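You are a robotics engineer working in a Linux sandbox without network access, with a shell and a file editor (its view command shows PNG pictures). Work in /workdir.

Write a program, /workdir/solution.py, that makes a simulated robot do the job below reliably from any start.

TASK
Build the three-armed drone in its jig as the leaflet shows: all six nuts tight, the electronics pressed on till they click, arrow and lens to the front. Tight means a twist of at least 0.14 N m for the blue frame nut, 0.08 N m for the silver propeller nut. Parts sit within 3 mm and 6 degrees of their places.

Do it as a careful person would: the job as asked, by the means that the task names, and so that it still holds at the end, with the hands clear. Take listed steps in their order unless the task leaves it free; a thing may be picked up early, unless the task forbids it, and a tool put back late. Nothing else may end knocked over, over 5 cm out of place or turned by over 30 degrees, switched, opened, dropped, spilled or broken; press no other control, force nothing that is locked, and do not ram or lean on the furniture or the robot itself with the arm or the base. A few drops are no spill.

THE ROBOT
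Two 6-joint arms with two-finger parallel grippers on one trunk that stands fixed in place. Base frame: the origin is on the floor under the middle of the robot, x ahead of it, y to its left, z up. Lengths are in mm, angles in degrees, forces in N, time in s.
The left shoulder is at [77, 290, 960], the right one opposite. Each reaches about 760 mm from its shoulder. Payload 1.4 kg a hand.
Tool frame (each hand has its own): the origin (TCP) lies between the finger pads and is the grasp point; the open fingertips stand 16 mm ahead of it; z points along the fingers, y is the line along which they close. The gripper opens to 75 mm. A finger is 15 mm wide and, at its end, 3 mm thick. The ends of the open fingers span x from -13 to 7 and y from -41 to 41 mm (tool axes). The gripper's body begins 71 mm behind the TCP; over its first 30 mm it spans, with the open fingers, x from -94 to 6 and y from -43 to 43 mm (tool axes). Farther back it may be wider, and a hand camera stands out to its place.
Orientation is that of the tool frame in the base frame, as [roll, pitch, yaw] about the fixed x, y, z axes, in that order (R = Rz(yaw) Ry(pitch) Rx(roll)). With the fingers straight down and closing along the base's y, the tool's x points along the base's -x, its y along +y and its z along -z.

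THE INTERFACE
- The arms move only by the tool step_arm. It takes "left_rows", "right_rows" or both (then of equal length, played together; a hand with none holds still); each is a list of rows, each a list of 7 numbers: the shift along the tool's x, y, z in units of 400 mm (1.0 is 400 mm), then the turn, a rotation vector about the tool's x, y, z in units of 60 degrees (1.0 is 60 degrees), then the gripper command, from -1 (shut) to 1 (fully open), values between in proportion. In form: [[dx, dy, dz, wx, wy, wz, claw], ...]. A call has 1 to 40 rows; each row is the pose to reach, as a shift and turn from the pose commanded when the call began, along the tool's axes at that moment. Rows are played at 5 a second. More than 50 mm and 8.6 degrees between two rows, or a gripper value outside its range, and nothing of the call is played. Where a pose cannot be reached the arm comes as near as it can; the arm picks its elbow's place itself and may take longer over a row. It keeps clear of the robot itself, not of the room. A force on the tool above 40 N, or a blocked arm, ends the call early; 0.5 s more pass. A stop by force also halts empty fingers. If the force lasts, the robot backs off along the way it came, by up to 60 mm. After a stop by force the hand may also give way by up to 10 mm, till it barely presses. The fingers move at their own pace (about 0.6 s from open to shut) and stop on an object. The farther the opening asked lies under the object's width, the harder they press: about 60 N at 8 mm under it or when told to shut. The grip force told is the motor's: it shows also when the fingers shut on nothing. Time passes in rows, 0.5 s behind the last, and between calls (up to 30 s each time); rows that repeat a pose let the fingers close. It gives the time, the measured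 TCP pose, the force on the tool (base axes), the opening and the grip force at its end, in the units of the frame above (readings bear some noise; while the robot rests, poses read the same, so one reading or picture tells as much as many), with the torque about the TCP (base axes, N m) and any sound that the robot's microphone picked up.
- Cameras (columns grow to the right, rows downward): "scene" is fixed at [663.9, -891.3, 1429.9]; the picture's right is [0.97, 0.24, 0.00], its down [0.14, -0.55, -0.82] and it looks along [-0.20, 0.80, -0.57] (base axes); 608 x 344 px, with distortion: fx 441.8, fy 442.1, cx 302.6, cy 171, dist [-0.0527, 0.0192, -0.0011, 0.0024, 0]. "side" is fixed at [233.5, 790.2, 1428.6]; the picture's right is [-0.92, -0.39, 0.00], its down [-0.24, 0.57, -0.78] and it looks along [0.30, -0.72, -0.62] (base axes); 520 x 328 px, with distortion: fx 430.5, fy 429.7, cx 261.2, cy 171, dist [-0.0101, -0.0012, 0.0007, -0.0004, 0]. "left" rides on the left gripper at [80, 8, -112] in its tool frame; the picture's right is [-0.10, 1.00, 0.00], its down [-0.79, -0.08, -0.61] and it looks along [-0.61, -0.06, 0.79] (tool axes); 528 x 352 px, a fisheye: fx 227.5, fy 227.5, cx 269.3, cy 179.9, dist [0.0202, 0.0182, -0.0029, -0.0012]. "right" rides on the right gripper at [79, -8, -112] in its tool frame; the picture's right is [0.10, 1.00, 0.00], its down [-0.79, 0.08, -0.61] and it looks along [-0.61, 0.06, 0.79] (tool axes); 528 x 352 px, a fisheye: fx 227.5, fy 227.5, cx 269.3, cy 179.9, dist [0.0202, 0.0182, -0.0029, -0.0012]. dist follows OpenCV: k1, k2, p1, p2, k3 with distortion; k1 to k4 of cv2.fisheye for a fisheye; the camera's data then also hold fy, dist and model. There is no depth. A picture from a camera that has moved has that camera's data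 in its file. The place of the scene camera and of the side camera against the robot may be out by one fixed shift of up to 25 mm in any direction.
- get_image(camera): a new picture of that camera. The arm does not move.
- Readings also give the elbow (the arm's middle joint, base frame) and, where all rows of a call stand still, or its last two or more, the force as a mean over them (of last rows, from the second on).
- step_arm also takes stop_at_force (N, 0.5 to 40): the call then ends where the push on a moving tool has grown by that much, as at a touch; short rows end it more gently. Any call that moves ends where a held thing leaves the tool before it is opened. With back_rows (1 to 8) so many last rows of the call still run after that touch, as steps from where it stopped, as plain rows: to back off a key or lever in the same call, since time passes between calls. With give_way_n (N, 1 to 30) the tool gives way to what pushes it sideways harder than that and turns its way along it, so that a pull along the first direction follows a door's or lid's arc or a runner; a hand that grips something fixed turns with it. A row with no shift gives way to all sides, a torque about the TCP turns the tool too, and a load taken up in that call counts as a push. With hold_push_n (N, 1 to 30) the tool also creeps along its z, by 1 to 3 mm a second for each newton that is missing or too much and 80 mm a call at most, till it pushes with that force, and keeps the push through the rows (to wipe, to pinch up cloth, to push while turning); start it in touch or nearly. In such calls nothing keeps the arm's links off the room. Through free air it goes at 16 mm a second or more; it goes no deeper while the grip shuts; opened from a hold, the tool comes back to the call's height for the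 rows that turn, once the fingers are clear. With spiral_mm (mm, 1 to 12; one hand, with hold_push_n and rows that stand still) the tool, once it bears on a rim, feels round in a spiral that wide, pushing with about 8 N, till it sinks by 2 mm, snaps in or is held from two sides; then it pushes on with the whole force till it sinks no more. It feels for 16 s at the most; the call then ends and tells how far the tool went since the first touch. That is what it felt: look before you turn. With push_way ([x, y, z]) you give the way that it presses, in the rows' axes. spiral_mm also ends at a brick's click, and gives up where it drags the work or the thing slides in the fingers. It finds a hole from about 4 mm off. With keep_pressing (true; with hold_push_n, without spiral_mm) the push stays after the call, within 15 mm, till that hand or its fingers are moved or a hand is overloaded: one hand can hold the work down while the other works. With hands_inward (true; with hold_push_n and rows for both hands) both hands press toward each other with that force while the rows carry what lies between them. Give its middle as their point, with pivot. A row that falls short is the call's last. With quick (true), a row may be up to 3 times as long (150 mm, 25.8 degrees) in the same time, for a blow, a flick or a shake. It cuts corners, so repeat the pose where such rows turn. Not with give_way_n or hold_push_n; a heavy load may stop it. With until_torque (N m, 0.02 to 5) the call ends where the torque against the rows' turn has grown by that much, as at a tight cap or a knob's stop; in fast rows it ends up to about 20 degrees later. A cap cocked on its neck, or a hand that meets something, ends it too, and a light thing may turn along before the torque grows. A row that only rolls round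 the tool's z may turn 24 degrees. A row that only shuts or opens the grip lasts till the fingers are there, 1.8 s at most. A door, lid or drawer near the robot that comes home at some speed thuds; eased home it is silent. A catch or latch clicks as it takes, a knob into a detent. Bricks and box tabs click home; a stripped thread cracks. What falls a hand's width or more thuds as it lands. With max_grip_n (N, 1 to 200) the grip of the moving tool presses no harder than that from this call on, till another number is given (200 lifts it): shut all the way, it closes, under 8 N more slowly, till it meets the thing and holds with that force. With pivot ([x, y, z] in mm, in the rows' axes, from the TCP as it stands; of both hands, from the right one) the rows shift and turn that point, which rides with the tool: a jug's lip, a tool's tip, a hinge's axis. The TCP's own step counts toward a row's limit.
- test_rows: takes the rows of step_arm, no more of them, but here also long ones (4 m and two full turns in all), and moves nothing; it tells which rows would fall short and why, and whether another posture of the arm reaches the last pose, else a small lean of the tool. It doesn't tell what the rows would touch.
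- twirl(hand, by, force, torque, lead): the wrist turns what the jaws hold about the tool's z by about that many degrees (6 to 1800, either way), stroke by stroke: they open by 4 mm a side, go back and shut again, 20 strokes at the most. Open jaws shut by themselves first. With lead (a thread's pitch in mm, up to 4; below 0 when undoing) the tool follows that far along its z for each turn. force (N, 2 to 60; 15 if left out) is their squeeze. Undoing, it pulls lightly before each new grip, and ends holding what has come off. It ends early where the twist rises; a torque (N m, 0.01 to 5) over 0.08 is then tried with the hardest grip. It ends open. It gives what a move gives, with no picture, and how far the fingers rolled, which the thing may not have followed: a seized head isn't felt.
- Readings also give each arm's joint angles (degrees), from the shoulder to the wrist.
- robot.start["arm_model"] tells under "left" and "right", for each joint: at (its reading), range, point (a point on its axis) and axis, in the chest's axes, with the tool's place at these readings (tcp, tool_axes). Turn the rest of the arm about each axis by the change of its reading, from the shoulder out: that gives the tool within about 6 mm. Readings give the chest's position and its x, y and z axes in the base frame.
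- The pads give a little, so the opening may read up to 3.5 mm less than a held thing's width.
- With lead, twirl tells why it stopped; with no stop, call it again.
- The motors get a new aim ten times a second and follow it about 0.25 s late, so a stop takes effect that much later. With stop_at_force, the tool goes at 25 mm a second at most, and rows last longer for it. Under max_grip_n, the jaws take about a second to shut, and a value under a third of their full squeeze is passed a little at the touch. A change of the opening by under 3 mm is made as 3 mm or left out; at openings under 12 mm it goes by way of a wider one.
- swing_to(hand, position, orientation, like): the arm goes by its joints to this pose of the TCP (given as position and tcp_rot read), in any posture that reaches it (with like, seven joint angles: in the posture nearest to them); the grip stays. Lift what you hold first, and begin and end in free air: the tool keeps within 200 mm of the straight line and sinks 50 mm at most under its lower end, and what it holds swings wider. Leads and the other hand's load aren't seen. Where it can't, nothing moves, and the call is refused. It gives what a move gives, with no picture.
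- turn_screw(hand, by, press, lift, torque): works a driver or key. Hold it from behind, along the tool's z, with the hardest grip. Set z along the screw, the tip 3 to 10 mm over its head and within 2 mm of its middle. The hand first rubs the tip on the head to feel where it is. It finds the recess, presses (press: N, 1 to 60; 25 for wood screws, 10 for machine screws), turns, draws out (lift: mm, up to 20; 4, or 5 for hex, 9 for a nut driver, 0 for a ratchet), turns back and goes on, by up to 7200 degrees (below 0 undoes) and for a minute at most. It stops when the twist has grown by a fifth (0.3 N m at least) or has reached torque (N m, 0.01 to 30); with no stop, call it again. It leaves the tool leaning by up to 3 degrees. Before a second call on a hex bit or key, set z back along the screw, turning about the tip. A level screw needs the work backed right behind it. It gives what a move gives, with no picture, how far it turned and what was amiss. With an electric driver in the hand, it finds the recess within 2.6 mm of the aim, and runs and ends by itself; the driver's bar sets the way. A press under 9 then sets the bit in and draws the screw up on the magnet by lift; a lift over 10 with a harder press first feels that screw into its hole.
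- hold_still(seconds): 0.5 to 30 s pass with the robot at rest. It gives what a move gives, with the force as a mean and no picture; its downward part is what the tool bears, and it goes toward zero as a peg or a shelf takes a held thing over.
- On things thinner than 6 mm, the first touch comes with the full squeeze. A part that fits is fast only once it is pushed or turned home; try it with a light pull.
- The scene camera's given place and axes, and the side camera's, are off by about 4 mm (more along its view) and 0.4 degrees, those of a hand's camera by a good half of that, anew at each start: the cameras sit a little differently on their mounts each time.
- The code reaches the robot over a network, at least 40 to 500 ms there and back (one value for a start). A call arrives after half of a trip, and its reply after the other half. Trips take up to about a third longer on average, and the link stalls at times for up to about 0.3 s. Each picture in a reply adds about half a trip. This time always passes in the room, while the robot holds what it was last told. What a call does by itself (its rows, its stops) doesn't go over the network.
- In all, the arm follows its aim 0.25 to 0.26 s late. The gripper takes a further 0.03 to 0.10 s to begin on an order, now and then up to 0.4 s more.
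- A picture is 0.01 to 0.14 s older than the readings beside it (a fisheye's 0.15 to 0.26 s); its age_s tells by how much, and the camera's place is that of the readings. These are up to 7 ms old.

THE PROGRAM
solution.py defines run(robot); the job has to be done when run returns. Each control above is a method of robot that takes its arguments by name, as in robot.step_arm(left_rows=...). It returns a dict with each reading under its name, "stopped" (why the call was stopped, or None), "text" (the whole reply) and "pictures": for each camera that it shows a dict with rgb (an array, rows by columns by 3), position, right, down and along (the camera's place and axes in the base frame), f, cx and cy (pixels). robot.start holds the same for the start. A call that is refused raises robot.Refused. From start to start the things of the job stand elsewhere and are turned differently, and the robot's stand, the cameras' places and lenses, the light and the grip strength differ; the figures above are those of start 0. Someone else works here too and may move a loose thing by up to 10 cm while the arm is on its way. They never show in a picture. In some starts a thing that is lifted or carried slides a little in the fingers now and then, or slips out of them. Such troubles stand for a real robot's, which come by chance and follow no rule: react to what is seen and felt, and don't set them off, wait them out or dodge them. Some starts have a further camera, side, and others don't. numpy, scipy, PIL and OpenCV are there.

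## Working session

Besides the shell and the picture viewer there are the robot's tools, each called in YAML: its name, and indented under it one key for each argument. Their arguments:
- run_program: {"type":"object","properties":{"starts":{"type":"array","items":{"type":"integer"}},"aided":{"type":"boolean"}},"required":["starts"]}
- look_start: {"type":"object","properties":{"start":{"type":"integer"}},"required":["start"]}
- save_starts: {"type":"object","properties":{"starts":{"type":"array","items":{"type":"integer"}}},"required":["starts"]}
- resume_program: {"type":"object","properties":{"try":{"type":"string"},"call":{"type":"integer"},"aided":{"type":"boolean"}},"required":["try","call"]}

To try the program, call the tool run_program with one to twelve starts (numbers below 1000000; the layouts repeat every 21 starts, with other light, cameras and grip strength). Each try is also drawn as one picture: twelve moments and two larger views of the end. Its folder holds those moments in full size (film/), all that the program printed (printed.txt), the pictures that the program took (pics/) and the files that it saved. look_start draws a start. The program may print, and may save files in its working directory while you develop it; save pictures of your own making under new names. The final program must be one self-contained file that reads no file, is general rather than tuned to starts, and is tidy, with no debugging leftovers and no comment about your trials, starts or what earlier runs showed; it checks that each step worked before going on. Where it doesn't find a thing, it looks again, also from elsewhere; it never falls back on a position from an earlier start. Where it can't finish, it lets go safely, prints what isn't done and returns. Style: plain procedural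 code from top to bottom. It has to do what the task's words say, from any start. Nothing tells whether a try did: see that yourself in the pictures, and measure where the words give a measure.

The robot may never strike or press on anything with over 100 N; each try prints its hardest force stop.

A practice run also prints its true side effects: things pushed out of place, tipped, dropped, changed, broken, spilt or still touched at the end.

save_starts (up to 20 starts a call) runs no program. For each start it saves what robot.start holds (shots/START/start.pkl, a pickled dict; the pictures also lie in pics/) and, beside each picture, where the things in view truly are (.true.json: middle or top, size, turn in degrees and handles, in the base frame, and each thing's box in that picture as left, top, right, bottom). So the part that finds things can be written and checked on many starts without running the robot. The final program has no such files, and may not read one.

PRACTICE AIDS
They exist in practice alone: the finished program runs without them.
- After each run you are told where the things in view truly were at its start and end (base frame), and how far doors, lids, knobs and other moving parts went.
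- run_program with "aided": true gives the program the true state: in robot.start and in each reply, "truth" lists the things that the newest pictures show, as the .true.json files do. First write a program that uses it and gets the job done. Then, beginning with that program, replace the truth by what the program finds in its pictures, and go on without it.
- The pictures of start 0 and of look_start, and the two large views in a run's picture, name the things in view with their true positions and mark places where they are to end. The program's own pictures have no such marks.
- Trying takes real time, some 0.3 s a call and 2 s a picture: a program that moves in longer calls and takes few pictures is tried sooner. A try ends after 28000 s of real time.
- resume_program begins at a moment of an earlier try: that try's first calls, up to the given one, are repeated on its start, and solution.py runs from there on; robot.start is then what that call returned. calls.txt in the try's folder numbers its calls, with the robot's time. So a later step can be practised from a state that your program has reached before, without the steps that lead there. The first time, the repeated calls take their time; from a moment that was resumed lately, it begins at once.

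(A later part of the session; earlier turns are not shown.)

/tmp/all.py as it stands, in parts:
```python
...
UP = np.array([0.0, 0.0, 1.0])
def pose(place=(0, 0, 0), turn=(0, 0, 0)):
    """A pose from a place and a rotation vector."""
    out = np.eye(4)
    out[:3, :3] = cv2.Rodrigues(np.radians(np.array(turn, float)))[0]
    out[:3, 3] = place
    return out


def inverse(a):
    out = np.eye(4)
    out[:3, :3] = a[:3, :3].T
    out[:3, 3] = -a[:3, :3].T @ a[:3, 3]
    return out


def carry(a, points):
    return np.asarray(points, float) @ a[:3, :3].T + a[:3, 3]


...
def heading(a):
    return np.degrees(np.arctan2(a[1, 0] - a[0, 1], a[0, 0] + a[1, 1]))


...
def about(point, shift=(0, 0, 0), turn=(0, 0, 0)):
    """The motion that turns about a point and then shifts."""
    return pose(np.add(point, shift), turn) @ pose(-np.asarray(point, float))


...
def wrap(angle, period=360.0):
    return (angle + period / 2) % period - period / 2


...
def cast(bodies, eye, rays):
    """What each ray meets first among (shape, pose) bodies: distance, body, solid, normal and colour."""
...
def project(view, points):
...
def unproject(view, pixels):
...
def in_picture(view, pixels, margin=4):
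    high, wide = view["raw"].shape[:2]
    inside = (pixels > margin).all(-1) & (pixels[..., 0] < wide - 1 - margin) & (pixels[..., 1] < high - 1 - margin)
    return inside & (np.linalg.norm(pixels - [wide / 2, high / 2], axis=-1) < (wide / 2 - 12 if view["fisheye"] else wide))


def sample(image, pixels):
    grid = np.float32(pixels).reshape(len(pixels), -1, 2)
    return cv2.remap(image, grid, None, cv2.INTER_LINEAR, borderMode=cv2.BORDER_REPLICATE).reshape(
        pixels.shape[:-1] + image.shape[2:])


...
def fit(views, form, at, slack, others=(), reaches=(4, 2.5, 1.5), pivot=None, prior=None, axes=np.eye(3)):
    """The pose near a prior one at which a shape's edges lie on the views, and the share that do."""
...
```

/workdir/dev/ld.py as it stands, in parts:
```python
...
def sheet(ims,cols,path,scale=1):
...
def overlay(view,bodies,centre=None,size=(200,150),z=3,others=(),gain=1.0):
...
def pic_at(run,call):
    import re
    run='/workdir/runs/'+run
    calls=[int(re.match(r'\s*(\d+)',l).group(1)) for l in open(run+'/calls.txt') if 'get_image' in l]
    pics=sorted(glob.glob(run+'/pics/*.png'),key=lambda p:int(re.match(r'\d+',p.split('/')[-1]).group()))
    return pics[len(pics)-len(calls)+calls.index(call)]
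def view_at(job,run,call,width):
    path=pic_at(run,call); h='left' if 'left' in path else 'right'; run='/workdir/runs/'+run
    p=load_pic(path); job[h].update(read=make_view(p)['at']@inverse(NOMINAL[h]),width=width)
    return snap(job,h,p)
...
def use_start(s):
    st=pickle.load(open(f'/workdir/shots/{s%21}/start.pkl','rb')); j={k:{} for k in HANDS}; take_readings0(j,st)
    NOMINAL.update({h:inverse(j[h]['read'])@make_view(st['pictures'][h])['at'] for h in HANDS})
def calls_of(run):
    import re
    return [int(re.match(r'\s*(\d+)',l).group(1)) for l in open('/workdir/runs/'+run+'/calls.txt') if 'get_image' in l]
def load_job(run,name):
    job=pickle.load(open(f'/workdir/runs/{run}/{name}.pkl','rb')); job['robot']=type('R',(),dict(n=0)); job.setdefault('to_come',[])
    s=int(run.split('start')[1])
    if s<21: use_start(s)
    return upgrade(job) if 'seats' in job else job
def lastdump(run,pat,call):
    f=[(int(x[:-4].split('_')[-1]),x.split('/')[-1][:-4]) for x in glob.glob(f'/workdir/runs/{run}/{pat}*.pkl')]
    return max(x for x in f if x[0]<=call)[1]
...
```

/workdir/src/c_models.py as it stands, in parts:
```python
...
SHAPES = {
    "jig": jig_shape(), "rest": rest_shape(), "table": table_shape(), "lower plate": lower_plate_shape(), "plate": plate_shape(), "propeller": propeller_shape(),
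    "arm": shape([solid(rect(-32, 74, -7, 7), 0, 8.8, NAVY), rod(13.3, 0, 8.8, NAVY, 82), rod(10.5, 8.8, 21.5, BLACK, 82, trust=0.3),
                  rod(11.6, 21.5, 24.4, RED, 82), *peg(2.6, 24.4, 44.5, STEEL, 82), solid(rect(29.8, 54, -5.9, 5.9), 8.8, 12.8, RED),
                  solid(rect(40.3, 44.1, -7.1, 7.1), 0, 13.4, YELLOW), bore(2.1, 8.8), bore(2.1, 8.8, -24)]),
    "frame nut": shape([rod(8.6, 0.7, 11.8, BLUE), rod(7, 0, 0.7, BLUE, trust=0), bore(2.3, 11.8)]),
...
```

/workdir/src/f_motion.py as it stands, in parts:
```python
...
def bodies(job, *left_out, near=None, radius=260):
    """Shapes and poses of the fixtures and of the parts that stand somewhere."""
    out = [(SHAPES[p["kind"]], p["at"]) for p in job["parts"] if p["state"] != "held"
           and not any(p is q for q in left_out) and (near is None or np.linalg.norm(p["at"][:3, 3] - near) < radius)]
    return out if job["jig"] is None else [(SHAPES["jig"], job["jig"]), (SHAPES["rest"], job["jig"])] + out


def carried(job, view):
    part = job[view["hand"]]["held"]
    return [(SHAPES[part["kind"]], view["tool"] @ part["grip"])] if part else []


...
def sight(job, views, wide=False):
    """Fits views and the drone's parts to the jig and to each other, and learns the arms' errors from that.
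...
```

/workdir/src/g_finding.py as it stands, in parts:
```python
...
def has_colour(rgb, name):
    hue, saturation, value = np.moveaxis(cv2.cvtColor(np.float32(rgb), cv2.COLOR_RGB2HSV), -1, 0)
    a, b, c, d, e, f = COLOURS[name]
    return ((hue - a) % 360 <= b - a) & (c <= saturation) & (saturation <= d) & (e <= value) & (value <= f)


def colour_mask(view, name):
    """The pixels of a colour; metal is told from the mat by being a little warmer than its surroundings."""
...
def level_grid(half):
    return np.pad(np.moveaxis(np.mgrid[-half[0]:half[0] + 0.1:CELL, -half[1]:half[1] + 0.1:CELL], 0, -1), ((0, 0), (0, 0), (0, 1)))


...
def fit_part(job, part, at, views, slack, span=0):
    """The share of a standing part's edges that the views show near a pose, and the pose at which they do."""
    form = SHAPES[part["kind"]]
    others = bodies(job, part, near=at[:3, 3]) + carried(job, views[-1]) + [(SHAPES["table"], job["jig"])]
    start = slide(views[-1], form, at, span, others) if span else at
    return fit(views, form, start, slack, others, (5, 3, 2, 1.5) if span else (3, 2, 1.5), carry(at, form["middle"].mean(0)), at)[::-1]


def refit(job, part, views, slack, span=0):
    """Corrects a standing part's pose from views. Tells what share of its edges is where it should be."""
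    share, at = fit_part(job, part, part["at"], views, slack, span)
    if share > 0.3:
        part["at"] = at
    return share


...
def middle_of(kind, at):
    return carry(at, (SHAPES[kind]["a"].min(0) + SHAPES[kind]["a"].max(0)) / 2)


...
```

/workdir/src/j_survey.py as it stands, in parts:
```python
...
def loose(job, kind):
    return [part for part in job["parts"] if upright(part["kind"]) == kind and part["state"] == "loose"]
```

```bash
cd /workdir; sed -n '117,141p' runs/054_start51/log.txt | cut -c1-150 | grep -v "no camera"; sed -n '640,650p' runs/054_start51/log.txt | cut -c1-150; cat dev/pv.py; grep -n "get_image" runs/054_start51/calls.txt | sed -n '22,45p' | tr '\n' ' '; cat src/d_vision.py
```

```text
PLAN camera left 4.2 False (0, 0, 20, 7.5) [313.14 -16.13]
    sight [0.79] [868.] [0.44 0.58 0.31 0.01 0.04 0.03]
take camera left (0, 0, 20, 7.5) 0.84 [-0.75 -0.21 -0.37 -0.23 -0.26 -1.47] [536.7   79.98 741.86]
   TRUTH nose camera [ 56.62 107.06   9.  ] [19.0, 26.0, 21.0] -114.1 {'tilt': 0, 'foot_top_z': [742.0, 763.0]}
  miss [-1.93  0.16 -2.37] 0.8 None 5.32
  miss [-3.19  0.64  5.4 ] 0.74 -1.16 5.4
  miss [ 1.46 -1.21 -0.19] 0.78 -1.16 5.4
  width 17.9 [-1.62 -0.55  0.83  0.24  0.02  0.16]
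  put down [ 2.46 -0.05 -0.16 -0.08 -0.25  0.52] [-0.3 -0.1  4.2]
    sight [0.9] [576.] [ 0.42 -0.24 -0.61 -0.14 -0.02  0.18]
  found camera 0.77 0.72 [317.06 -19.26 742.13] 73.94 1.39
DUMP seat0 95 t 239.7
PLAN arm right -0.81 True (0, 0, 31, 5.5) [475.52  18.82]
  unloaded [-0.69 -0.11 -1.07  0.19  0.01 -0.03] [-0.8 -0.4  2.1]
DUMP seat9 547 t 1200.7
PLAN camera right 3.33 True (0, 0, 10, 5.5) [400.02 -19.53]
    sight [0.77] [1445.] [ 1.18 -2.37 -1.12 -0.78 -0.01 -0.27]
take camera right (0, 0, 10, 5.5) 0.64 [-0.02  0.98 -0.14  0.53  0.35  1.18] [317.04 -18.28 741.99]
   TRUTH nose camera [-157.55   11.43    9.  ] [19.0, 26.0, 21.0] 165.9 {'tilt': 0, 'foot_top_z': [742.0, 763.0]}
  miss [-1.35  0.11 -0.66] 0.53 None 7.84
  miss [-1.09 -1.86  7.79] 0.49 -1.26 7.83
  miss [1.07 0.98 0.09] 0.52 -1.26 7.81
  width 17.9 [-1.21 -0.79  0.14 -0.68 -0.05 -2.32]
    held [-0.19  0.15 -0.16  0.    0.01  0.01] 0.42
# usage: pv.py run firstcall lastcall [crop]  -> /tmp/pv.png : the program's pictures between two calls
import sys,glob,re,cv2,numpy as np
run='/workdir/runs/'+sys.argv[1]; a,b=int(sys.argv[2]),int(sys.argv[3]); crop=len(sys.argv)>4
calls=[int(re.match(r'\s*(\d+)',l).group(1)) for l in open(run+'/calls.txt') if 'get_image' in l]
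pics=sorted(glob.glob(run+'/pics/*.png'),key=lambda p:int(re.match(r'\d+',p.split('/')[-1]).group()))
pics=pics[len(pics)-len(calls):] if len(pics)>=len(calls) else pics; calls=calls[len(calls)-len(pics):]
ims=[]
for c,p in zip(calls,pics):
    if a<=c<=b:
        im=cv2.imread(p)
        if crop: im=cv2.resize(im[100:270,170:370],None,fx=2,fy=2,interpolation=cv2.INTER_CUBIC)
        cv2.putText(im,str(c),(3,16),0,0.6,(0,255,255),2); ims.append(im)
if len(ims)>12: ims=[ims[int(i)] for i in np.linspace(0,len(ims)-1,12)]
cols=4 if crop else 3; H=max(i.shape[0] for i in ims);W=max(i.shape[1] for i in ims); cols=min(cols,len(ims))
out=np.zeros(((len(ims)+cols-1)//cols*H,cols*W,3),np.uint8)
for k,i in enumerate(ims): out[k//cols*H:k//cols*H+i.shape[0],k%cols*W:k%cols*W+i.shape[1]]=i
cv2.imwrite('/tmp/pv.png',out); print(len(ims))
56:56 139.6 s get_image 59:59 158.8 s get_image 61:61 161.7 s get_image 63:63 165.0 s get_image 66:66 168.3 s get_image 74:74 185.2 s get_image 77:77 199.7 s get_image 79:79 202.6 s get_image 81:81 205.9 s get_image 83:83 208.8 s get_image 95:95 239.8 s get_image 97:97 251.6 s get_image 99:99 254.5 s get_image 101:101 257.9 s get_image 104:104 261.1 s get_image 108:108 276.9 s get_image 109:109 277.0 s get_image 111:111 280.8 s get_image 112:112 280.9 s get_image 114:114 284.3 s get_image 115:115 284.4 s get_image 117:117 288.3 s get_image 118:118 288.4 s get_image 120:120 291.7 s get_image 
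# ---------------------------------------------------------------- pictures, and fitting shapes to them

TINTS = np.array([[1 / 3, 1 / 3, 1 / 3], [0.9, -0.9, 0.0], [0.45, 0.45, -0.9]])


def tints_of(rgb, faint=False):
    """Brightness and two tints. Bare metal shows best by its faint warmth, so for it that is drawn out."""
    tints = np.float32(rgb) @ np.float32(TINTS.T)
    if faint:
        level = tints[..., 0]
        return np.stack([0.4 * level + 60, 0.4 * tints[..., 1], 500 * np.clip(tints[..., 2] / (level + 20), -0.1, 0.17)], -1)
    return tints


def tint_image(view, faint):
    if faint not in view["tints"]:
        view["tints"][faint] = cv2.GaussianBlur(tints_of(view["rgb"], faint), (0, 0), 0.9 if faint else 0.5)
    return view["tints"][faint]


def make_view(picture):
    """A picture with its camera's pose and lens."""
    at = np.eye(4)
    at[:3, :3] = Rotation.from_matrix(np.c_[picture["right"], picture["down"], picture["along"]]).as_matrix()
    at[:3, 3] = picture["position"]
    return dict(at=at, f=np.array([picture["f"], picture.get("fy", picture["f"])]), c=np.array([picture["cx"], picture["cy"]]),
                k=np.array(picture.get("dist", np.zeros(5)), float), fisheye=picture.get("model") == "fisheye",
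                raw=picture["rgb"], hand=None, near=[])


def pixel_grid(view, stride):
    high, wide = view["raw"].shape[:2]
    return np.moveaxis(np.mgrid[0:high:stride, 0:wide:stride][::-1], 0, -1)


def on_level(view, pixels, height):
    """Where the rays through pixels meet a level plane; far off for those that point up."""
    eye, rays = view["at"][:3, 3], unproject(view, pixels)
    return eye + rays * ((height - eye[2]) / np.minimum(rays[:, 2], -0.01))[:, None]


def balance(view, jig=None, known=()):
    """Scales a view's colours so that the mat is mid grey."""
    pixels = pixel_grid(view, 7).reshape(-1, 2)
    colours, places = view["raw"][pixels[:, 1], pixels[:, 0]].astype(float), on_level(view, pixels, MAT_TOP)
    level = colours.mean(1)
    pale = (level > 60) & (level < 240) & (np.ptp(colours, axis=1) < 0.28 * level)
    pale &= cast([*view["near"], *known], view["at"][:3, 3], unproject(view, pixels))[1] < 0
    choices = [np.linalg.norm(places[:, :2] - [450, 0], axis=1) < reach for reach in (280, 600, 1e6)]
    if jig is not None:
        choices.insert(0, (np.abs(carry(inverse(jig), places)[:, :2] - MAT_MIDDLE) < MAT_HALF - 12).all(1))
    grey = next((np.median(colours[pale & c], 0) for c in choices if (pale & c).sum() > 25), np.array(MAT))
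    view.update(rgb=view["raw"] * np.float32(MAT / grey), tints={})
    return view


def project(view, points):
    p, k = carry(inverse(view["at"]), points), view["k"]
    if view["fisheye"]:
        r = np.hypot(p[..., 0], p[..., 1]) + 1e-9
        a = np.minimum(np.arctan2(r, p[..., 2]), 1.5)
        xy = p[..., :2] * (a * np.polyval(np.r_[k[3::-1], 1], a * a) / r)[..., None]
    else:
        x, y = np.moveaxis(np.clip(p[..., :2] / np.maximum(p[..., 2:], 1), -1.2, 1.2), -1, 0)
        r = x * x + y * y
        g = 1 + r * (k[0] + r * (k[1] + r * k[4]))
        xy = np.stack([x * g + 2 * k[2] * x * y + k[3] * (r + 2 * x * x),
                       y * g + 2 * k[3] * x * y + k[2] * (r + 2 * y * y)], -1)
    return xy * view["f"] + view["c"]


def unproject(view, pixels):
    xy, k = (np.reshape(pixels, (-1, 2)) - view["c"]) / view["f"], view["k"]
    if view["fisheye"]:
        r, a = np.linalg.norm(xy, axis=1) + 1e-9, np.linspace(0, 1.5, 600)
        a = np.interp(r, a * np.polyval(np.r_[k[3::-1], 1], a * a), a)
        rays = np.c_[xy * (np.sin(a) / r)[:, None], np.cos(a)]
    else:
        rays = unit(np.c_[cv2.undistortPoints(xy[:, None], np.eye(3), k)[:, 0], np.ones(len(xy))])
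    return rays @ view["at"][:3, :3].T


def in_picture(view, pixels, margin=4):
    high, wide = view["raw"].shape[:2]
    inside = (pixels > margin).all(-1) & (pixels[..., 0] < wide - 1 - margin) & (pixels[..., 1] < high - 1 - margin)
    return inside & (np.linalg.norm(pixels - [wide / 2, high / 2], axis=-1) < (wide / 2 - 12 if view["fisheye"] else wide))


def sample(image, pixels):
    grid = np.float32(pixels).reshape(len(pixels), -1, 2)
    return cv2.remap(image, grid, None, cv2.INTER_LINEAR, borderMode=cv2.BORDER_REPLICATE).reshape(
        pixels.shape[:-1] + image.shape[2:])


def outline(view, form, at, others=(), spacing=2.0, most=900):
    """Points on the edges of a shape that the view should show, with the step in colour to expect across each."""
    eye = view["at"][:3, 3]
    to = carry(inverse(at), eye) - form["a"]
    f1, f2 = np.sum(form["n1"] * to, 1) > 0, np.sum(form["n2"] * to, 1) > 0
    crease = f1 & f2 & (np.sum(form["n1"] * form["n2"], 1) < 0.6)
    e = np.flatnonzero(((f1 != f2) | crease) & (form["trust"][form["owner"]] > 0))
    length = np.linalg.norm(form["b"][e] - form["a"][e], axis=1) / np.linalg.norm(to[e], axis=1) * view["f"][0]
    ends = np.cumsum(length)
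    marks = np.arange(0.3, ends[-1], max(spacing, ends[-1] / most))
    k = np.searchsorted(ends, marks)
    e, share = e[k], 1 - (ends[k] - marks) / length[k]
    local = form["a"][e] + share[:, None] * (form["b"][e] - form["a"][e])
    points, along = carry(at, local), unit(form["b"][e] - form["a"][e]) @ at[:3, :3].T
    pixels, far = project(view, points), np.linalg.norm(points - eye, axis=1)
    across = unit(np.cross(points - eye, along)) * (0.7 * far / view["f"][0])[:, None]
    tangent = unit(project(view, points + 0.1 * along) - pixels)
    normal = np.c_[-tangent[:, 1], tangent[:, 0]]
    normal *= np.sign(np.sum(normal * (project(view, points + across) - pixels), 1))[:, None]
    met = cast([(form, at), *view["near"], *others], eye, unit(np.r_[points - across, points + across] - eye))
    depth, body, part, facing, colour = [m.reshape((2, len(e)) + m.shape[1:]) for m in met]
    own = (body == 0) & (part == form["owner"][e])
    hidden = ~own & (depth < far - 2.5)
    plain = (np.abs(colour[0] - colour[1]).max(1) < 5) & (np.sum(facing[0] * facing[1], 1) > 0.8) & (body >= 0).all(0)
    plain |= form["faint"] & (body == 0).all(0)
    keep = own.any(0) & ~hidden.any(0) & ~plain & in_picture(view, pixels)
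    found = dict(edge=e, local=local, pixels=pixels, normal=normal, trust=form["trust"][form["owner"][e]],
                 step=tints_of(colour[1], form["faint"]) - tints_of(colour[0], form["faint"]))
    return {name: values[keep] for name, values in found.items()}


def edge_strength(step, level, edges):
    """How well steps in colour (points x ... x 3) answer the expected ones."""
    form = (len(step),) + (1,) * (step.ndim - 2)
    want = edges["step"].reshape(form + (3,))
    sure = np.clip((np.linalg.norm(want, axis=-1) - 15) / 35, 0, 0.9)
    agree = np.maximum(np.sum(step * unit(want), -1), 0)
    return (sure * agree + 0.7 * (1 - sure) * np.linalg.norm(step, axis=-1)) * 150 / (level + 50)


def find_edges(image, edges, reach):
    """For each outline point, how far along its normal the picture shows the edge, and how clearly."""
    t = np.arange(-reach - 1, reach + 1.01, 0.5)
    line = sample(image, edges["pixels"][:, None] + t[:, None] * edges["normal"][:, None])
    strength = edge_strength(line[:, 2:] - line[:, :-2], line[:, 1:-1, 0], edges)
    left, mid, right, t = strength[:, :-2], strength[:, 1:-1], strength[:, 2:], t[2:-2]
    peaks = np.where((mid >= left) & (mid > right), np.sqrt(mid) * np.exp(-0.5 * (t / (0.7 * reach)) ** 2), 0)
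    i, k = np.arange(len(peaks)), peaks.argmax(1)
    left, mid, right = left[i, k], mid[i, k], right[i, k]
    fine = np.clip(0.25 * (right - left) / (2 * mid - left - right + 1e-6), -0.3, 0.3)
    return t[k] + fine, np.where(peaks[i, k] > 0, np.clip((mid - 2.5) / 9, 0, 1), 0)


def edge_rates(view, points, normal):
    """How far edge points move along their normals in the picture for each mm of shift."""
    base = project(view, points)
    return np.stack([np.sum((project(view, points + 0.05 * d) - base) * normal, 1) / 0.05 for d in np.eye(3)], 1)


def freedom(pivot, slack, axes=np.eye(3), usual=np.zeros(6)):
    """A way in which things may move together: by about slack (three mm, three degrees, along axes) from a usual motion."""
    frame = np.kron(np.eye(2), axes)
    return dict(pivot=pivot, x=np.zeros(6), usual=usual, stiff=frame @ np.diag(np.maximum(slack, 1e-3) ** -2.0) @ frame.T)


def motion(chain):
    return functools.reduce(np.matmul, [about(way["pivot"], way["x"][:3], way["x"][3:]) for way in chain], np.eye(4))


def adjust(views, things, others, reaches, worth=1.0):
    """Sets the freedoms of views (view, chain) and things (shape, pose, chain) so that the edges lie on the pictures.

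    Gives for each view and thing the share of edges that do, and their number.
    """
    ways = list({id(way): way for entry in (*things, *views) for way in entry[-1]}.values())
    stiff, usual = block_diag(*[way["stiff"] for way in ways]), np.concatenate([way["usual"] for way in ways])
    shares, counts, normal_matrix = np.zeros(len(views) * len(things)), np.zeros(len(views) * len(things)), stiff
    for reach in reaches:
        placed, found = [(form, motion(chain) @ at) for form, at, chain in things], []
        for v, (view, own) in enumerate(views):
            view = dict(view, at=motion(own) @ view["at"], near=[(form, motion(own) @ at) for form, at in view["near"]])
            for k, (form, at) in enumerate(placed):
                edges = outline(view, form, at, placed[:k] + placed[k + 1:] + list(others))
                if len(edges["edge"]) > 3:
                    points = carry(at, edges["local"])
                    rate = edge_rates(view, points, edges["normal"])
                    rates = [np.c_[rate, np.radians(np.cross(points - way["pivot"] - way["x"][:3], rate))]
                             * (any(way is w for w in things[k][2]) - any(way is w for w in own)) for way in ways]
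                    found.append((np.hstack(rates), *find_edges(tint_image(view, form["faint"]), edges, reach), edges["trust"],
                                  np.full(len(rate), v * len(things) + k), np.full(len(rate), 0.9 + 0.4 * form["faint"])))
        if found:
            rates, gaps, clear, trust, owner, near = map(np.concatenate, zip(*found))
            x, step = np.concatenate([way["x"] for way in ways]), np.zeros(len(usual))
            for scale in np.geomspace(0.6 * reach, max(0.15 * reach, 0.35), 6):
                weight = worth * clear * trust / (1 + ((gaps - rates @ step) / scale) ** 2) ** 2 / max(0.5, scale) ** 2
                normal_matrix = (rates.T * weight) @ rates + stiff
                step = np.linalg.solve(normal_matrix, (rates.T * weight) @ gaps - stiff @ (x - usual))
            for way, value in zip(ways, (x + step).reshape(-1, 6)):
                way["x"] = value
            counts = np.bincount(owner, trust, len(counts))
            good = trust * np.minimum(2 * clear, 1) * (np.abs(gaps - rates @ step) < near)
            shares = np.bincount(owner, good, len(counts)) / (counts + 1e-9)
    cov = np.linalg.inv(normal_matrix)
    for k, way in enumerate(ways):
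        way["cov"] = cov[6 * k:6 * k + 6, 6 * k:6 * k + 6]
    return shares.reshape(len(views), -1), counts.reshape(len(views), -1)


def fit(views, form, at, slack, others=(), reaches=(4, 2.5, 1.5), pivot=None, prior=None, axes=np.eye(3)):
    """The pose near a prior one at which a shape's edges lie on the views, and the share that do."""
    prior = at if prior is None else prior
    way, moved = freedom(prior[:3, 3] if pivot is None else pivot, slack, axes), at @ inverse(prior)
    way["x"] = np.r_[carry(moved, way["pivot"]) - way["pivot"], turn_of(moved)]
    shares, counts = adjust([(view, []) for view in views], [(form, prior, [way])], others, reaches)
    return motion([way]) @ prior, np.sum(shares * counts) / (counts.sum() + 1e-9)


def slide(view, form, at, span, others=(), rolls=(0,)):
    """The shape's pose after the turn about the camera that best lays its outline on the picture."""
    eye, best = view["at"][:3, 3], (-1, at)
    edges = outline(view, form, at, others, most=450)
    if len(edges["edge"]) < 8:
        return at
    stride = 1.0 if span < 12 else 2.0
    soft = cv2.GaussianBlur(tint_image(view, form["faint"]), (0, 0), 0.6 * stride)
    points = carry(at, edges["local"])
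    centre = points.mean(0)
    sight = unit(centre - eye)
    side = unit(np.cross(sight, view["at"][:3, 1]))
    basis = np.array([side, np.cross(sight, side)]) * np.degrees(1 / view["f"][0])
    flow = np.stack([project(view, carry(about(eye, turn=b), points)) - edges["pixels"] for b in basis], 1)
    line = np.arange(-span, span + 0.1, stride)
    grid = np.stack(np.meshgrid(line, line), -1).reshape(-1, 2)
    for roll in rolls:
        rolled = about(eye, turn=sight * roll)
        spots = project(view, carry(rolled, points))[:, None] + grid @ flow
        a, b = (sample(soft, spots + s * stride * edges["normal"][:, None]) for s in (-0.8, 0.8))
        score = edges["trust"] @ np.tanh(edge_strength(b - a, (a[..., 0] + b[..., 0]) / 2, edges) / 30)
        score *= 1 - 0.12 * np.sum(grid ** 2, 1) / span ** 2
        if score.max() > best[0]:
            best = (score.max(), about(eye, turn=grid[score.argmax()] @ basis) @ rolled @ at)
    return best[1]
```

```bash
cd /workdir; cat > /tmp/t7.py <<'EOF'
exec(open('/workdir/dev/ld.py').read())
job=load_job('054_start51','seat0_95'); use_start(51)
cam=loose(job,'camera')[0]
C=calls_of('054_start51'); print([c for c in C if 545<c<600])
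ims=[]
for c in (95,549,551,553,555,558):
    c=min(C,key=lambda x:abs(x-c))
    v=view_at(job,'054_start51',c,75 if c==95 else 33)
    ims.append(overlay(v,[],cam['at'][:3,3]+10*UP,(90,70),4))
sheet(ims,3,'/tmp/o.png')
EOF
python /tmp/t7.py
```

```text
[549, 551, 553, 555, 558, 562, 563, 565, 566, 570, 571, 572, 573, 576, 577, 578, 579, 582, 586]
```

View /tmp/o.png

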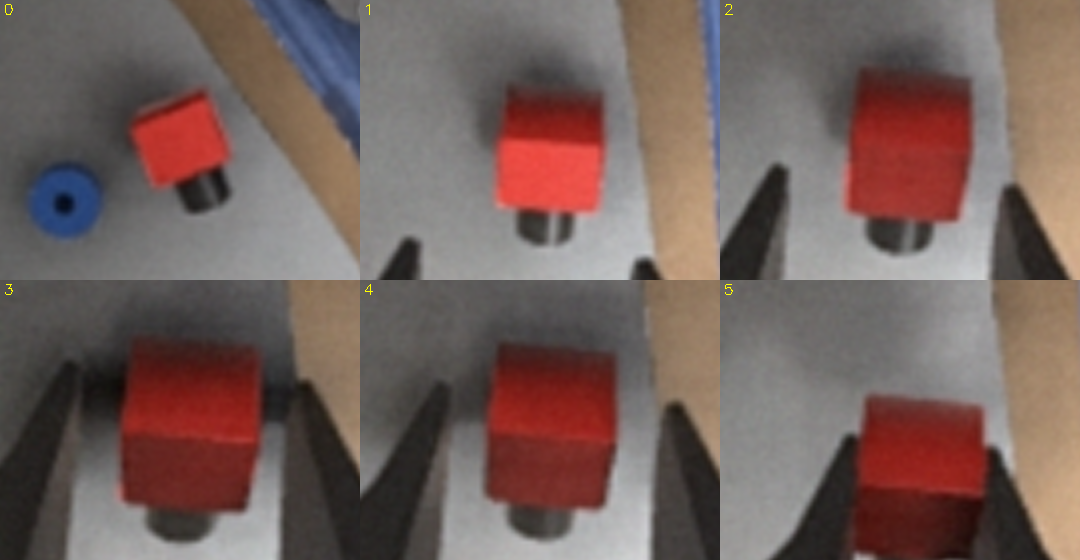

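```bash
cd /workdir; cat > /tmp/t7.py <<'EOF'
exec(open('/workdir/dev/ld.py').read())
job=load_job('054_start51','seat0_95'); use_start(51)
cam=loose(job,'camera')[0]; at0=cam['at']
ims=[]
for c in (95,549):
    v=view_at(job,'054_start51',c,75 if c==95 else 33); sight(job,[v])
    for name,start in (('same',at0),('flip origin',at0@pose(turn=[0,0,180])),('flip middle',about(middle_of('camera',at0),turn=180*UP)@at0)):
        share,at=fit_part(job,cam,start,[v],[4,4,0.7,1,1,8],7)
        print(c,name,share,at[:3,3],heading(at))
        ims.append(overlay(v,[(SHAPES['camera'],at)],at0[:3,3]+10*UP,(70,60),5))
sheet(ims,3,'/tmp/o.png')
EOF
python /tmp/t7.py
```

```text
    sight [0.9] [576.] [ 0.72  0.83 -0.64  0.09  0.03  0.27]
95 same 0.704037771846382 [317.01 -19.32 742.23] 74.22909228639703
95 flip origin 0.8476190476029024 [317.09 -19.3  742.07] -104.9273898553273
95 flip middle 0.7788461538311761 [316.16 -19.31 742.18] -106.30900093922271
    sight [0.51] [758.] [ 0.98 -0.86 -0.51 -0.52 -0.11 -0.14]
549 same 0.6409328894796601 [316.82 -18.89 742.18] 75.26745650329083
549 flip origin 0.8811881187944319 [316.67 -19.06 742.12] -103.91907914330052
549 flip middle 0.8455603652359426 [316.28 -19.23 742.33] -103.45692704908508
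```

View /tmp/o.png

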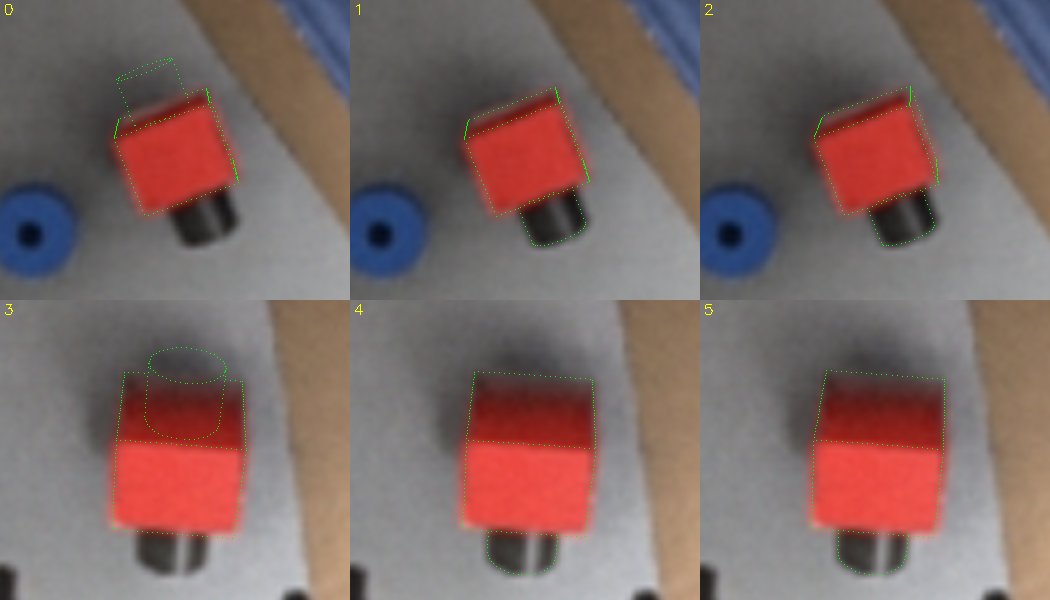

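```bash
cd /workdir; cat > /tmp/t8.py <<'EOF'
exec(open('/workdir/dev/ld.py').read())
say=lambda *a:None
def red_match(view, form, at):
    pixels = project(view, carry(at, level_grid([30, 30]) + 12 * UP)).reshape(-1, 2)
    body, _, _, colour = cast([(form, at), *view["near"]], view["at"][:3, 3], unproject(view, pixels))[1:]
    want, seen = has_colour(colour[None], "red")[0] & (body == 0), sample(colour_mask(view, "red"), pixels) > 0.5
    return np.sum(want & seen) / max(np.sum(want | seen), 1)
for f in sorted(glob.glob('/workdir/runs/05[14]_start*/seat[89]_*.pkl')):
    run,name=f.split('/')[-2],f.split('/')[-1][:-4]; n=int(name.split('_')[1])
    job=load_job(run,name); use_start(int(run.split('start')[1]))
    kind='camera' if 'seat9' in name else 'controller'
    if not loose(job,kind): continue
    part=loose(job,kind)[0]; c=min(x for x in calls_of(run) if x>n)
    v=view_at(job,run,c,33 if kind=='camera' else 48); sight(job,[v])
    s0=refit(job, part, [v], [6, 6, 1.5, 1, 1, 5], 14)
    R=[fit_part(job,part,part['at']@pose(turn=y*UP),[v],[2,2,1,1,1,4],4) for y in (0,90,180,270)]
    print(run,kind[:4],round(s0,2),np.array([r[0] for r in R]),np.array([red_match(v,SHAPES[part['kind']],r[1]) for r in R]),flush=True)
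EOF
python /tmp/t8.py | sort -k2,2
```

```text
051_start21 came 0.79 [0.77 0.39 0.61 0.48] [0.81 0.61 0.68 0.57]
051_start22 came 0.83 [0.83 0.41 0.67 0.45] [0.82 0.63 0.67 0.63]
051_start23 came 0.85 [0.81 0.48 0.63 0.44] [0.8  0.61 0.72 0.62]
051_start25 came 0.77 [0.76 0.35 0.48 0.37] [0.87 0.77 0.79 0.75]
051_start26 came 0.87 [0.84 0.48 0.7  0.46] [0.87 0.72 0.74 0.68]
051_start30 came 0.82 [0.82 0.54 0.65 0.46] [0.66 0.42 0.57 0.4 ]
051_start33 came 0.9 [0.9  0.5  0.74 0.48] [0.88 0.53 0.74 0.53]
051_start34 came 0.9 [0.91 0.53 0.73 0.44] [0.82 0.54 0.7  0.6 ]
051_start35 came 0.73 [0.73 0.48 0.63 0.38] [0.76 0.59 0.6  0.5 ]
051_start81 came 0.89 [0.89 0.51 0.72 0.43] [0.88 0.59 0.75 0.55]
054_start143 came 0.99 [0.99 0.46 0.72 0.46] [0.8  0.76 0.69 0.77]
054_start144 came 0.8 [0.81 0.33 0.64 0.41] [0.82 0.68 0.65 0.61]
054_start24 came 0.85 [0.87 0.47 0.76 0.5 ] [0.91 0.56 0.74 0.6 ]
054_start28 came 0.95 [0.96 0.46 0.68 0.53] [0.82 0.73 0.74 0.74]
054_start31 came 0.85 [0.87 0.67 0.6  0.46] [0.93 0.84 0.91 0.58]
054_start32 came 0.83 [0.82 0.42 0.66 0.42] [0.86 0.6  0.69 0.59]
054_start36 came 0.88 [0.89 0.48 0.66 0.49] [0.78 0.49 0.62 0.52]
054_start37 came 0.92 [0.91 0.46 0.75 0.46] [0.84 0.58 0.71 0.55]
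054_start40 came 0.8 [0.81 0.38 0.62 0.42] [0.85 0.63 0.65 0.61]
054_start48 came 0.93 [0.91 0.42 0.75 0.45] [0.8  0.63 0.68 0.63]
054_start51 came 0.67 [0.67 0.4  0.89 0.41] [0.73 0.77 0.8  0.75]
054_start71 came 0.88 [0.87 0.41 0.61 0.42] [0.86 0.76 0.76 0.76]
051_start21 cont 0.89 [0.91 0.65 0.66 0.61] [0.91 0.38 0.52 0.37]
051_start22 cont 0.94 [0.94 0.68 0.72 0.7 ] [0.83 0.4  0.52 0.35]
051_start23 cont 0.75 [0.74 0.51 0.54 0.52] [0.77 0.48 0.57 0.45]
051_start25 cont 0.82 [0.82 0.54 0.54 0.51] [0.89 0.45 0.51 0.49]
051_start26 cont 0.77 [0.77 0.51 0.52 0.53] [0.8  0.41 0.54 0.34]
051_start30 cont 0.88 [0.88 0.64 0.68 0.68] [0.78 0.4  0.53 0.41]
051_start33 cont 0.91 [0.9  0.65 0.68 0.65] [0.92 0.38 0.54 0.37]
051_start34 cont 0.86 [0.86 0.58 0.63 0.54] [0.85 0.44 0.51 0.49]
051_start35 cont 0.85 [0.86 0.61 0.65 0.66] [0.82 0.45 0.52 0.44]
051_start81 cont 0.86 [0.85 0.58 0.59 0.57] [0.81 0.38 0.49 0.4 ]
054_start143 cont 0.92 [0.91 0.72 0.75 0.71] [0.87 0.37 0.57 0.42]
054_start144 cont 0.89 [0.87 0.59 0.6  0.57] [0.8  0.42 0.53 0.42]
054_start24 cont 0.78 [0.77 0.5  0.51 0.53] [0.83 0.38 0.55 0.33]
054_start28 cont 0.76 [0.77 0.5  0.52 0.54] [0.88 0.49 0.51 0.45]
054_start31 cont 0.95 [0.95 0.7  0.66 0.66] [0.93 0.45 0.49 0.49]
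054_start32 cont 0.87 [0.86 0.58 0.54 0.56] [0.92 0.42 0.55 0.45]
054_start36 cont 0.85 [0.86 0.62 0.62 0.57] [0.92 0.35 0.52 0.38]
054_start37 cont 0.77 [0.77 0.51 0.51 0.47] [0.95 0.43 0.57 0.45]
054_start40 cont 0.93 [0.93 0.6  0.65 0.63] [0.95 0.42 0.6  0.44]
054_start48 cont 0.72 [0.73 0.48 0.5  0.52] [0.87 0.39 0.51 0.39]
054_start51 cont 0.84 [0.84 0.61 0.62 0.63] [0.8  0.4  0.49 0.41]
054_start71 cont 0.8 [0.8  0.49 0.52 0.51] [0.96 0.47 0.47 0.47]
```

```bash
cd /workdir; cat > /tmp/t9.py <<'EOF'
exec(open('/workdir/dev/ld.py').read())
import os
for d in sorted(glob.glob('/workdir/runs/054_start*')):
    run=d.split('/')[-1]; out=[]
    for pat in ('seat3_','seat4_','rest4_','held5_','rest5_','held6_','rest6_','held7_','held9_','seat13_','seat16_','held17_','held18_'):
        try: job=load_job(run,lastdump(run,pat,99999))
        except Exception: out.append('-'); continue
        base=job['parts'][0]['at']
        out.append(' '.join('%4.1f'%wrap(heading(inverse(base)@s['part']['at'])-s['yaw']) for s in job['seats'][1:4]))
    print(run[4:].ljust(9),' |'.join(out))
EOF
python /tmp/t9.py
```

```text
start143   0.2  1.2  0.2 |-0.4  1.1 -0.1 |-0.6  0.4  0.2 |-0.8  1.2  0.0 |-0.3  1.7 -1.3 |-0.4  0.8 -0.9 |-0.4 -0.9 -2.9 |-0.5 -0.7 -2.5 |-0.4 -0.7 -1.6 |-0.5 -0.6 -2.9 |-0.0  0.2 -2.3 |-0.7 -0.0 -2.8 |-0.3 -0.3 -2.3
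start144   0.2 -0.8  0.2 |-0.1 -0.3 -0.2 |-0.7 -0.5  0.2 |-1.8  0.1  0.2 |-2.2  1.8  0.1 |-1.9  1.8 -0.5 |-2.2  2.1 -0.3 |-2.3  1.6 -0.2 |-2.2  2.1 -0.5 |-2.5  2.2 -0.2 |-0.9  2.0 -0.7 |-2.1  0.4 -0.1 |-2.2  1.8 -0.2
start24   -0.1 -0.1  0.1 |-0.5  0.3  0.3 |-0.7 -0.0 -0.2 |-0.6  0.5 -0.1 |-1.1  0.6  0.1 |-1.1  0.8  0.3 |-0.4  0.6 -0.3 |-0.8  0.4 -0.3 |-1.2  0.6 -0.3 |-1.2  0.8 -0.6 |-0.7  0.2 -0.3 |-1.2  0.6 -0.2 |-0.7  0.6 -0.1
start28    1.2  0.7  0.7 | 0.9  1.2  0.2 | 1.2  0.4  0.5 | 0.2  0.4  0.5 |-0.3  1.4  0.5 |-0.2  1.6  0.2 |-0.7  2.2  0.4 |-0.9  1.4 -0.2 |-0.6  1.2 -0.5 |-0.5  1.5 -1.0 |-0.3  0.3 -0.7 |-0.4  0.9 -1.1 | 0.1  1.5 -0.7
start31   -0.1 -0.4 -0.2 |-0.5 -0.1 -0.2 |-0.3 -0.3  0.3 |-0.5  0.3  0.3 |-0.1  0.4  0.1 |-0.2  0.4  0.1 |-0.8  0.9 -0.1 |-0.9  0.6  0.1 |-0.9  0.7  0.2 |-0.7  1.0 -0.3 |-0.8  0.2  0.0 |-0.6  0.6 -0.1 |-0.5  0.9  0.1
start32    0.0  0.3 -0.2 |-0.1  0.6  0.1 | 0.1  0.7 -0.5 |-0.1  0.4 -0.8 |-1.2  2.1 -0.0 |-1.4  2.0 -0.2 |-1.1  2.3 -0.7 |-1.2  2.4 -0.0 |-1.1  2.9 -0.1 |-1.3  2.6 -0.1 |-0.6  0.4  0.3 |-1.4  0.8 -0.1 |-1.0  2.0  0.2
start36   -0.5  0.2  0.1 |-0.5  0.8 -0.2 |-0.6  1.0 -0.8 |-1.0  0.6 -0.7 |-0.1  1.5 -1.1 |-0.8  0.8 -1.0 |-0.7  1.8 -1.8 |-0.8  0.8 -0.6 |-0.8  1.8 -1.0 |-1.1  2.1 -1.4 |-0.5  0.5 -1.0 |-0.8  1.3 -1.1 |-0.7  1.6 -0.7
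start37    0.5  0.1  0.0 | 0.2  0.1 -0.6 |-0.0  0.0 -0.7 |-0.5  0.3 -0.5 |-0.1  1.0 -0.7 |-1.1  1.3 -0.3 |-0.2  1.6 -0.4 |-1.2  1.1 -0.3 |-1.0  1.4 -0.5 |-0.8  1.4 -0.6 |-1.1  0.4 -0.4 |-0.9  1.0 -0.4 |-0.5  1.2 -0.4
start40    0.2  0.4 -0.0 | 0.2  1.1 -0.0 | 0.2  0.4  0.0 | 0.3  0.5  0.0 |-1.6  1.1 -0.9 |-1.4  1.3 -0.9 |-0.3  1.8 -1.1 |-1.2  1.5 -1.1 |-1.1  1.6 -0.8 |-1.2  1.7 -1.1 |-0.2  1.6 -0.9 |-1.2  1.1 -0.6 |-0.6  1.3 -1.0
start48    0.4 -0.5 -0.3 | 0.5  0.2  0.3 | 0.3  0.0  0.2 |-0.4  0.3  0.0 |-0.2  2.4  0.2 |-0.4  1.6  0.2 |-1.5  1.8 -0.3 |-0.4  1.8 -0.1 |-0.2  2.2  0.3 | 0.2  2.5  0.2 | 0.6  0.6  0.9 |-0.1  2.0  0.5 |-0.4  1.8  0.6
start51    0.6  0.2  0.5 | 0.0  0.6  0.3 | 0.5  0.4 -0.5 |-0.3  0.4 -0.5 |-0.3  1.4 -0.4 |-0.5  1.1 -0.5 |-0.7  0.9 -1.0 |-0.3  0.8 -0.7 |-0.3  1.3 -0.9 |-0.1  0.7 -1.7 |-0.2  0.2 -0.9 |-0.4  0.6 -1.3 |-0.1  1.1 -0.8
start71    0.3 -0.1  0.0 |-0.4  0.4 -0.1 |-0.6  0.4  0.1 |-0.6  0.8  0.1 |-1.4  1.1  0.1 |-1.6  1.1  0.1 |-1.4  1.4 -0.1 |-1.3  1.1  0.1 |-1.2  1.4 -0.1 |-1.3  1.1  0.1 |-1.3  1.6  0.4 |-2.0  1.3 -0.1 |-0.9  1.5  0.0
```

```bash
cd /workdir; ls runs/054_start48/ | head -5; ls runs/054_start48/pics | sed -n '100,104p'; ls runs/054_start48/film | head -3; cat > /tmp/t10.py <<'EOF'
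exec(open('/workdir/dev/ld.py').read())
say=lambda *a:None
for run in sys.argv[1:]:
    use_start(int(run.split('start')[1]))
    D=sorted((int(x[:-4].split('_')[-1]),x.split('/')[-1][:-4]) for x in glob.glob(f'/workdir/runs/{run}/*.pkl'))
    a=[n for n,x in D if x.startswith('seat3_')][0]; b=[n for n,x in D if x.startswith('held7_')][0]
    last=None; line_=''
    for c in [c for c in calls_of(run) if a-4<=c<=b]:
        name=[x for n,x in D if n<=c][-1]
        if name!=last: print(line_); line_=name.ljust(10); last=name
        job=load_job(run,name); use_start(int(run.split('start')[1]))
        h='left' if 'left' in pic_at(run,c) else 'right'
        v=view_at(job,run,c,job[h]['width'])
        if sight(job,[v])[0]<0.5: continue
        o=[]
        for s in job['seats'][1:4]:
            if not s['part']: o.append('  . '); continue
            p=s['part']; m=carry(p['at'],[82,0,20])
            if not in_picture(v,project(v,m),25) or np.linalg.norm(m-v['at'][:3,3])>300: o.append('  . '); continue
            at,share=fit([v],SHAPES['arm'],p['at'],[0.2,0.2,0.2,0.2,0.2,4],bodies(job,p)+carried(job,v),(4,3,2,1.5))
            o.append('%4.1f'%wrap(heading(inverse(job['jig'])@at)-s['yaw']) if share>0.5 else '  . ')
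        line_+=' %d[%s]'%(c,' '.join(o))
    print(line_)
EOF
python /tmp/t10.py 054_start48 > /tmp/a.txt & python /tmp/t10.py 054_start32 > /tmp/b.txt; wait; cat /tmp/a.txt /tmp/b.txt
```

```text
calls.txt
film
film.png
held0_188.pkl
held10_744.pkl
1037_left.png
1039_right.json
1039_right.png
1040_left.json
1040_left.png
00_0s.png
01_60s.png
02_141s.png

held2_252  266[  .  -0.3   . ] 269[  .  -0.2   . ]
seat3_270  270[  .  -0.2   . ]
held3_280  284[-0.1  0.3   . ] 285[  .    .    . ] 287[-0.2  0.3   . ] 288[  .    .    . ] 290[ 0.0  0.2   . ] 291[  .    .    . ] 293[-0.0  0.2   . ] 294[  .    .    . ] 296[ 0.0  0.3   . ] 297[  .    .    . ] 300[-0.1  0.3   . ]
seat4_301  301[  .    .    . ] 304[ 0.1   .    . ] 306[  .    .    . ] 308[  .    .    . ]
held4_311  311[-1.3   .    . ] 314[ 0.2   .   0.6] 316[ 0.7   .   0.3] 318[ 0.9   .   0.3] 320[ 0.7   .   0.3] 322[ 0.6   .   0.2] 325[ 0.2   .   0.4]
rest4_327  330[ 0.0   .   0.1]
seat5_370  372[-0.5  2.2   . ] 374[-0.5  2.4   . ] 376[ 0.5  1.5   . ]
held5_379  379[-0.5  2.3   . ] 382[  .   2.4  0.1] 384[  .   2.4  0.4] 386[  .   2.4  0.3] 388[  .   2.5  0.4] 390[  .   2.5  0.3] 393[  .   2.4  0.3]
rest5_395  399[  .   1.6  0.6]
seat6_438 
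held6_448 
rest6_469  472[  .   2.8   . ]
seat7_572  574[-0.4   .   0.1] 576[  .    .   0.4] 578[  .    .  -0.3] 580[  .    .  -0.1]
held7_583  583[  .    .   0.4]

held2_168  188[  .    .    . ] 191[  .    .    . ]
seat3_192  192[  .    .   0.2] 208[-0.4   .    . ]
held3_219  219[  .    .    . ] 223[-0.7  0.5   . ] 224[  .    .   0.3] 226[-0.8  0.8   . ] 227[  .    .   0.1] 229[-0.6  0.5   . ] 230[  .    .   0.3] 232[-0.4  0.2   . ] 233[  .    .   0.1] 236[-0.7  0.5   . ]
seat4_237  237[  .    .   0.3] 240[-0.6   .    . ] 242[-0.4   .    . ] 244[-0.2   .    . ]
held4_247  247[-0.4   .    . ] 250[ 0.1  0.6 -0.3] 252[-0.1   .  -0.4] 254[-0.1   .  -0.4] 257[ 0.0   .  -0.7]
rest4_259  262[-0.1   .    . ]
seat5_297  300[  .    .    . ] 302[  .    .    . ] 304[  .    .    . ]
held5_307  307[  .    .    . ] 310[-1.8  1.5 -0.9] 312[-1.5  1.5 -0.6] 314[-2.1  1.5 -0.8] 316[  .   1.5 -0.7] 318[-1.6  1.7 -0.6]
rest5_320  323[  .   1.5 -0.6]
seat6_360  362[-2.2   .    . ] 364[-1.7   .    . ] 366[-1.3   .    . ]
held6_369  369[-2.4   .    . ] 372[-1.5  2.1 -1.2] 374[-1.4  2.0 -1.4] 376[-1.5  2.1 -1.3] 378[-1.7  2.0 -1.3] 380[-1.5  2.0 -1.3] 383[-1.7  2.0 -1.1] 385[-1.5  1.9 -1.1] 388[-1.1  2.4 -0.7]
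rest6_390  393[-1.4   .  -0.1]
seat7_484  486[  .   2.4   . ] 488[  .   2.4   . ] 490[  .   2.7   . ] 492[  .   2.9   . ]
held7_495  495[  .   2.4   . ]
```

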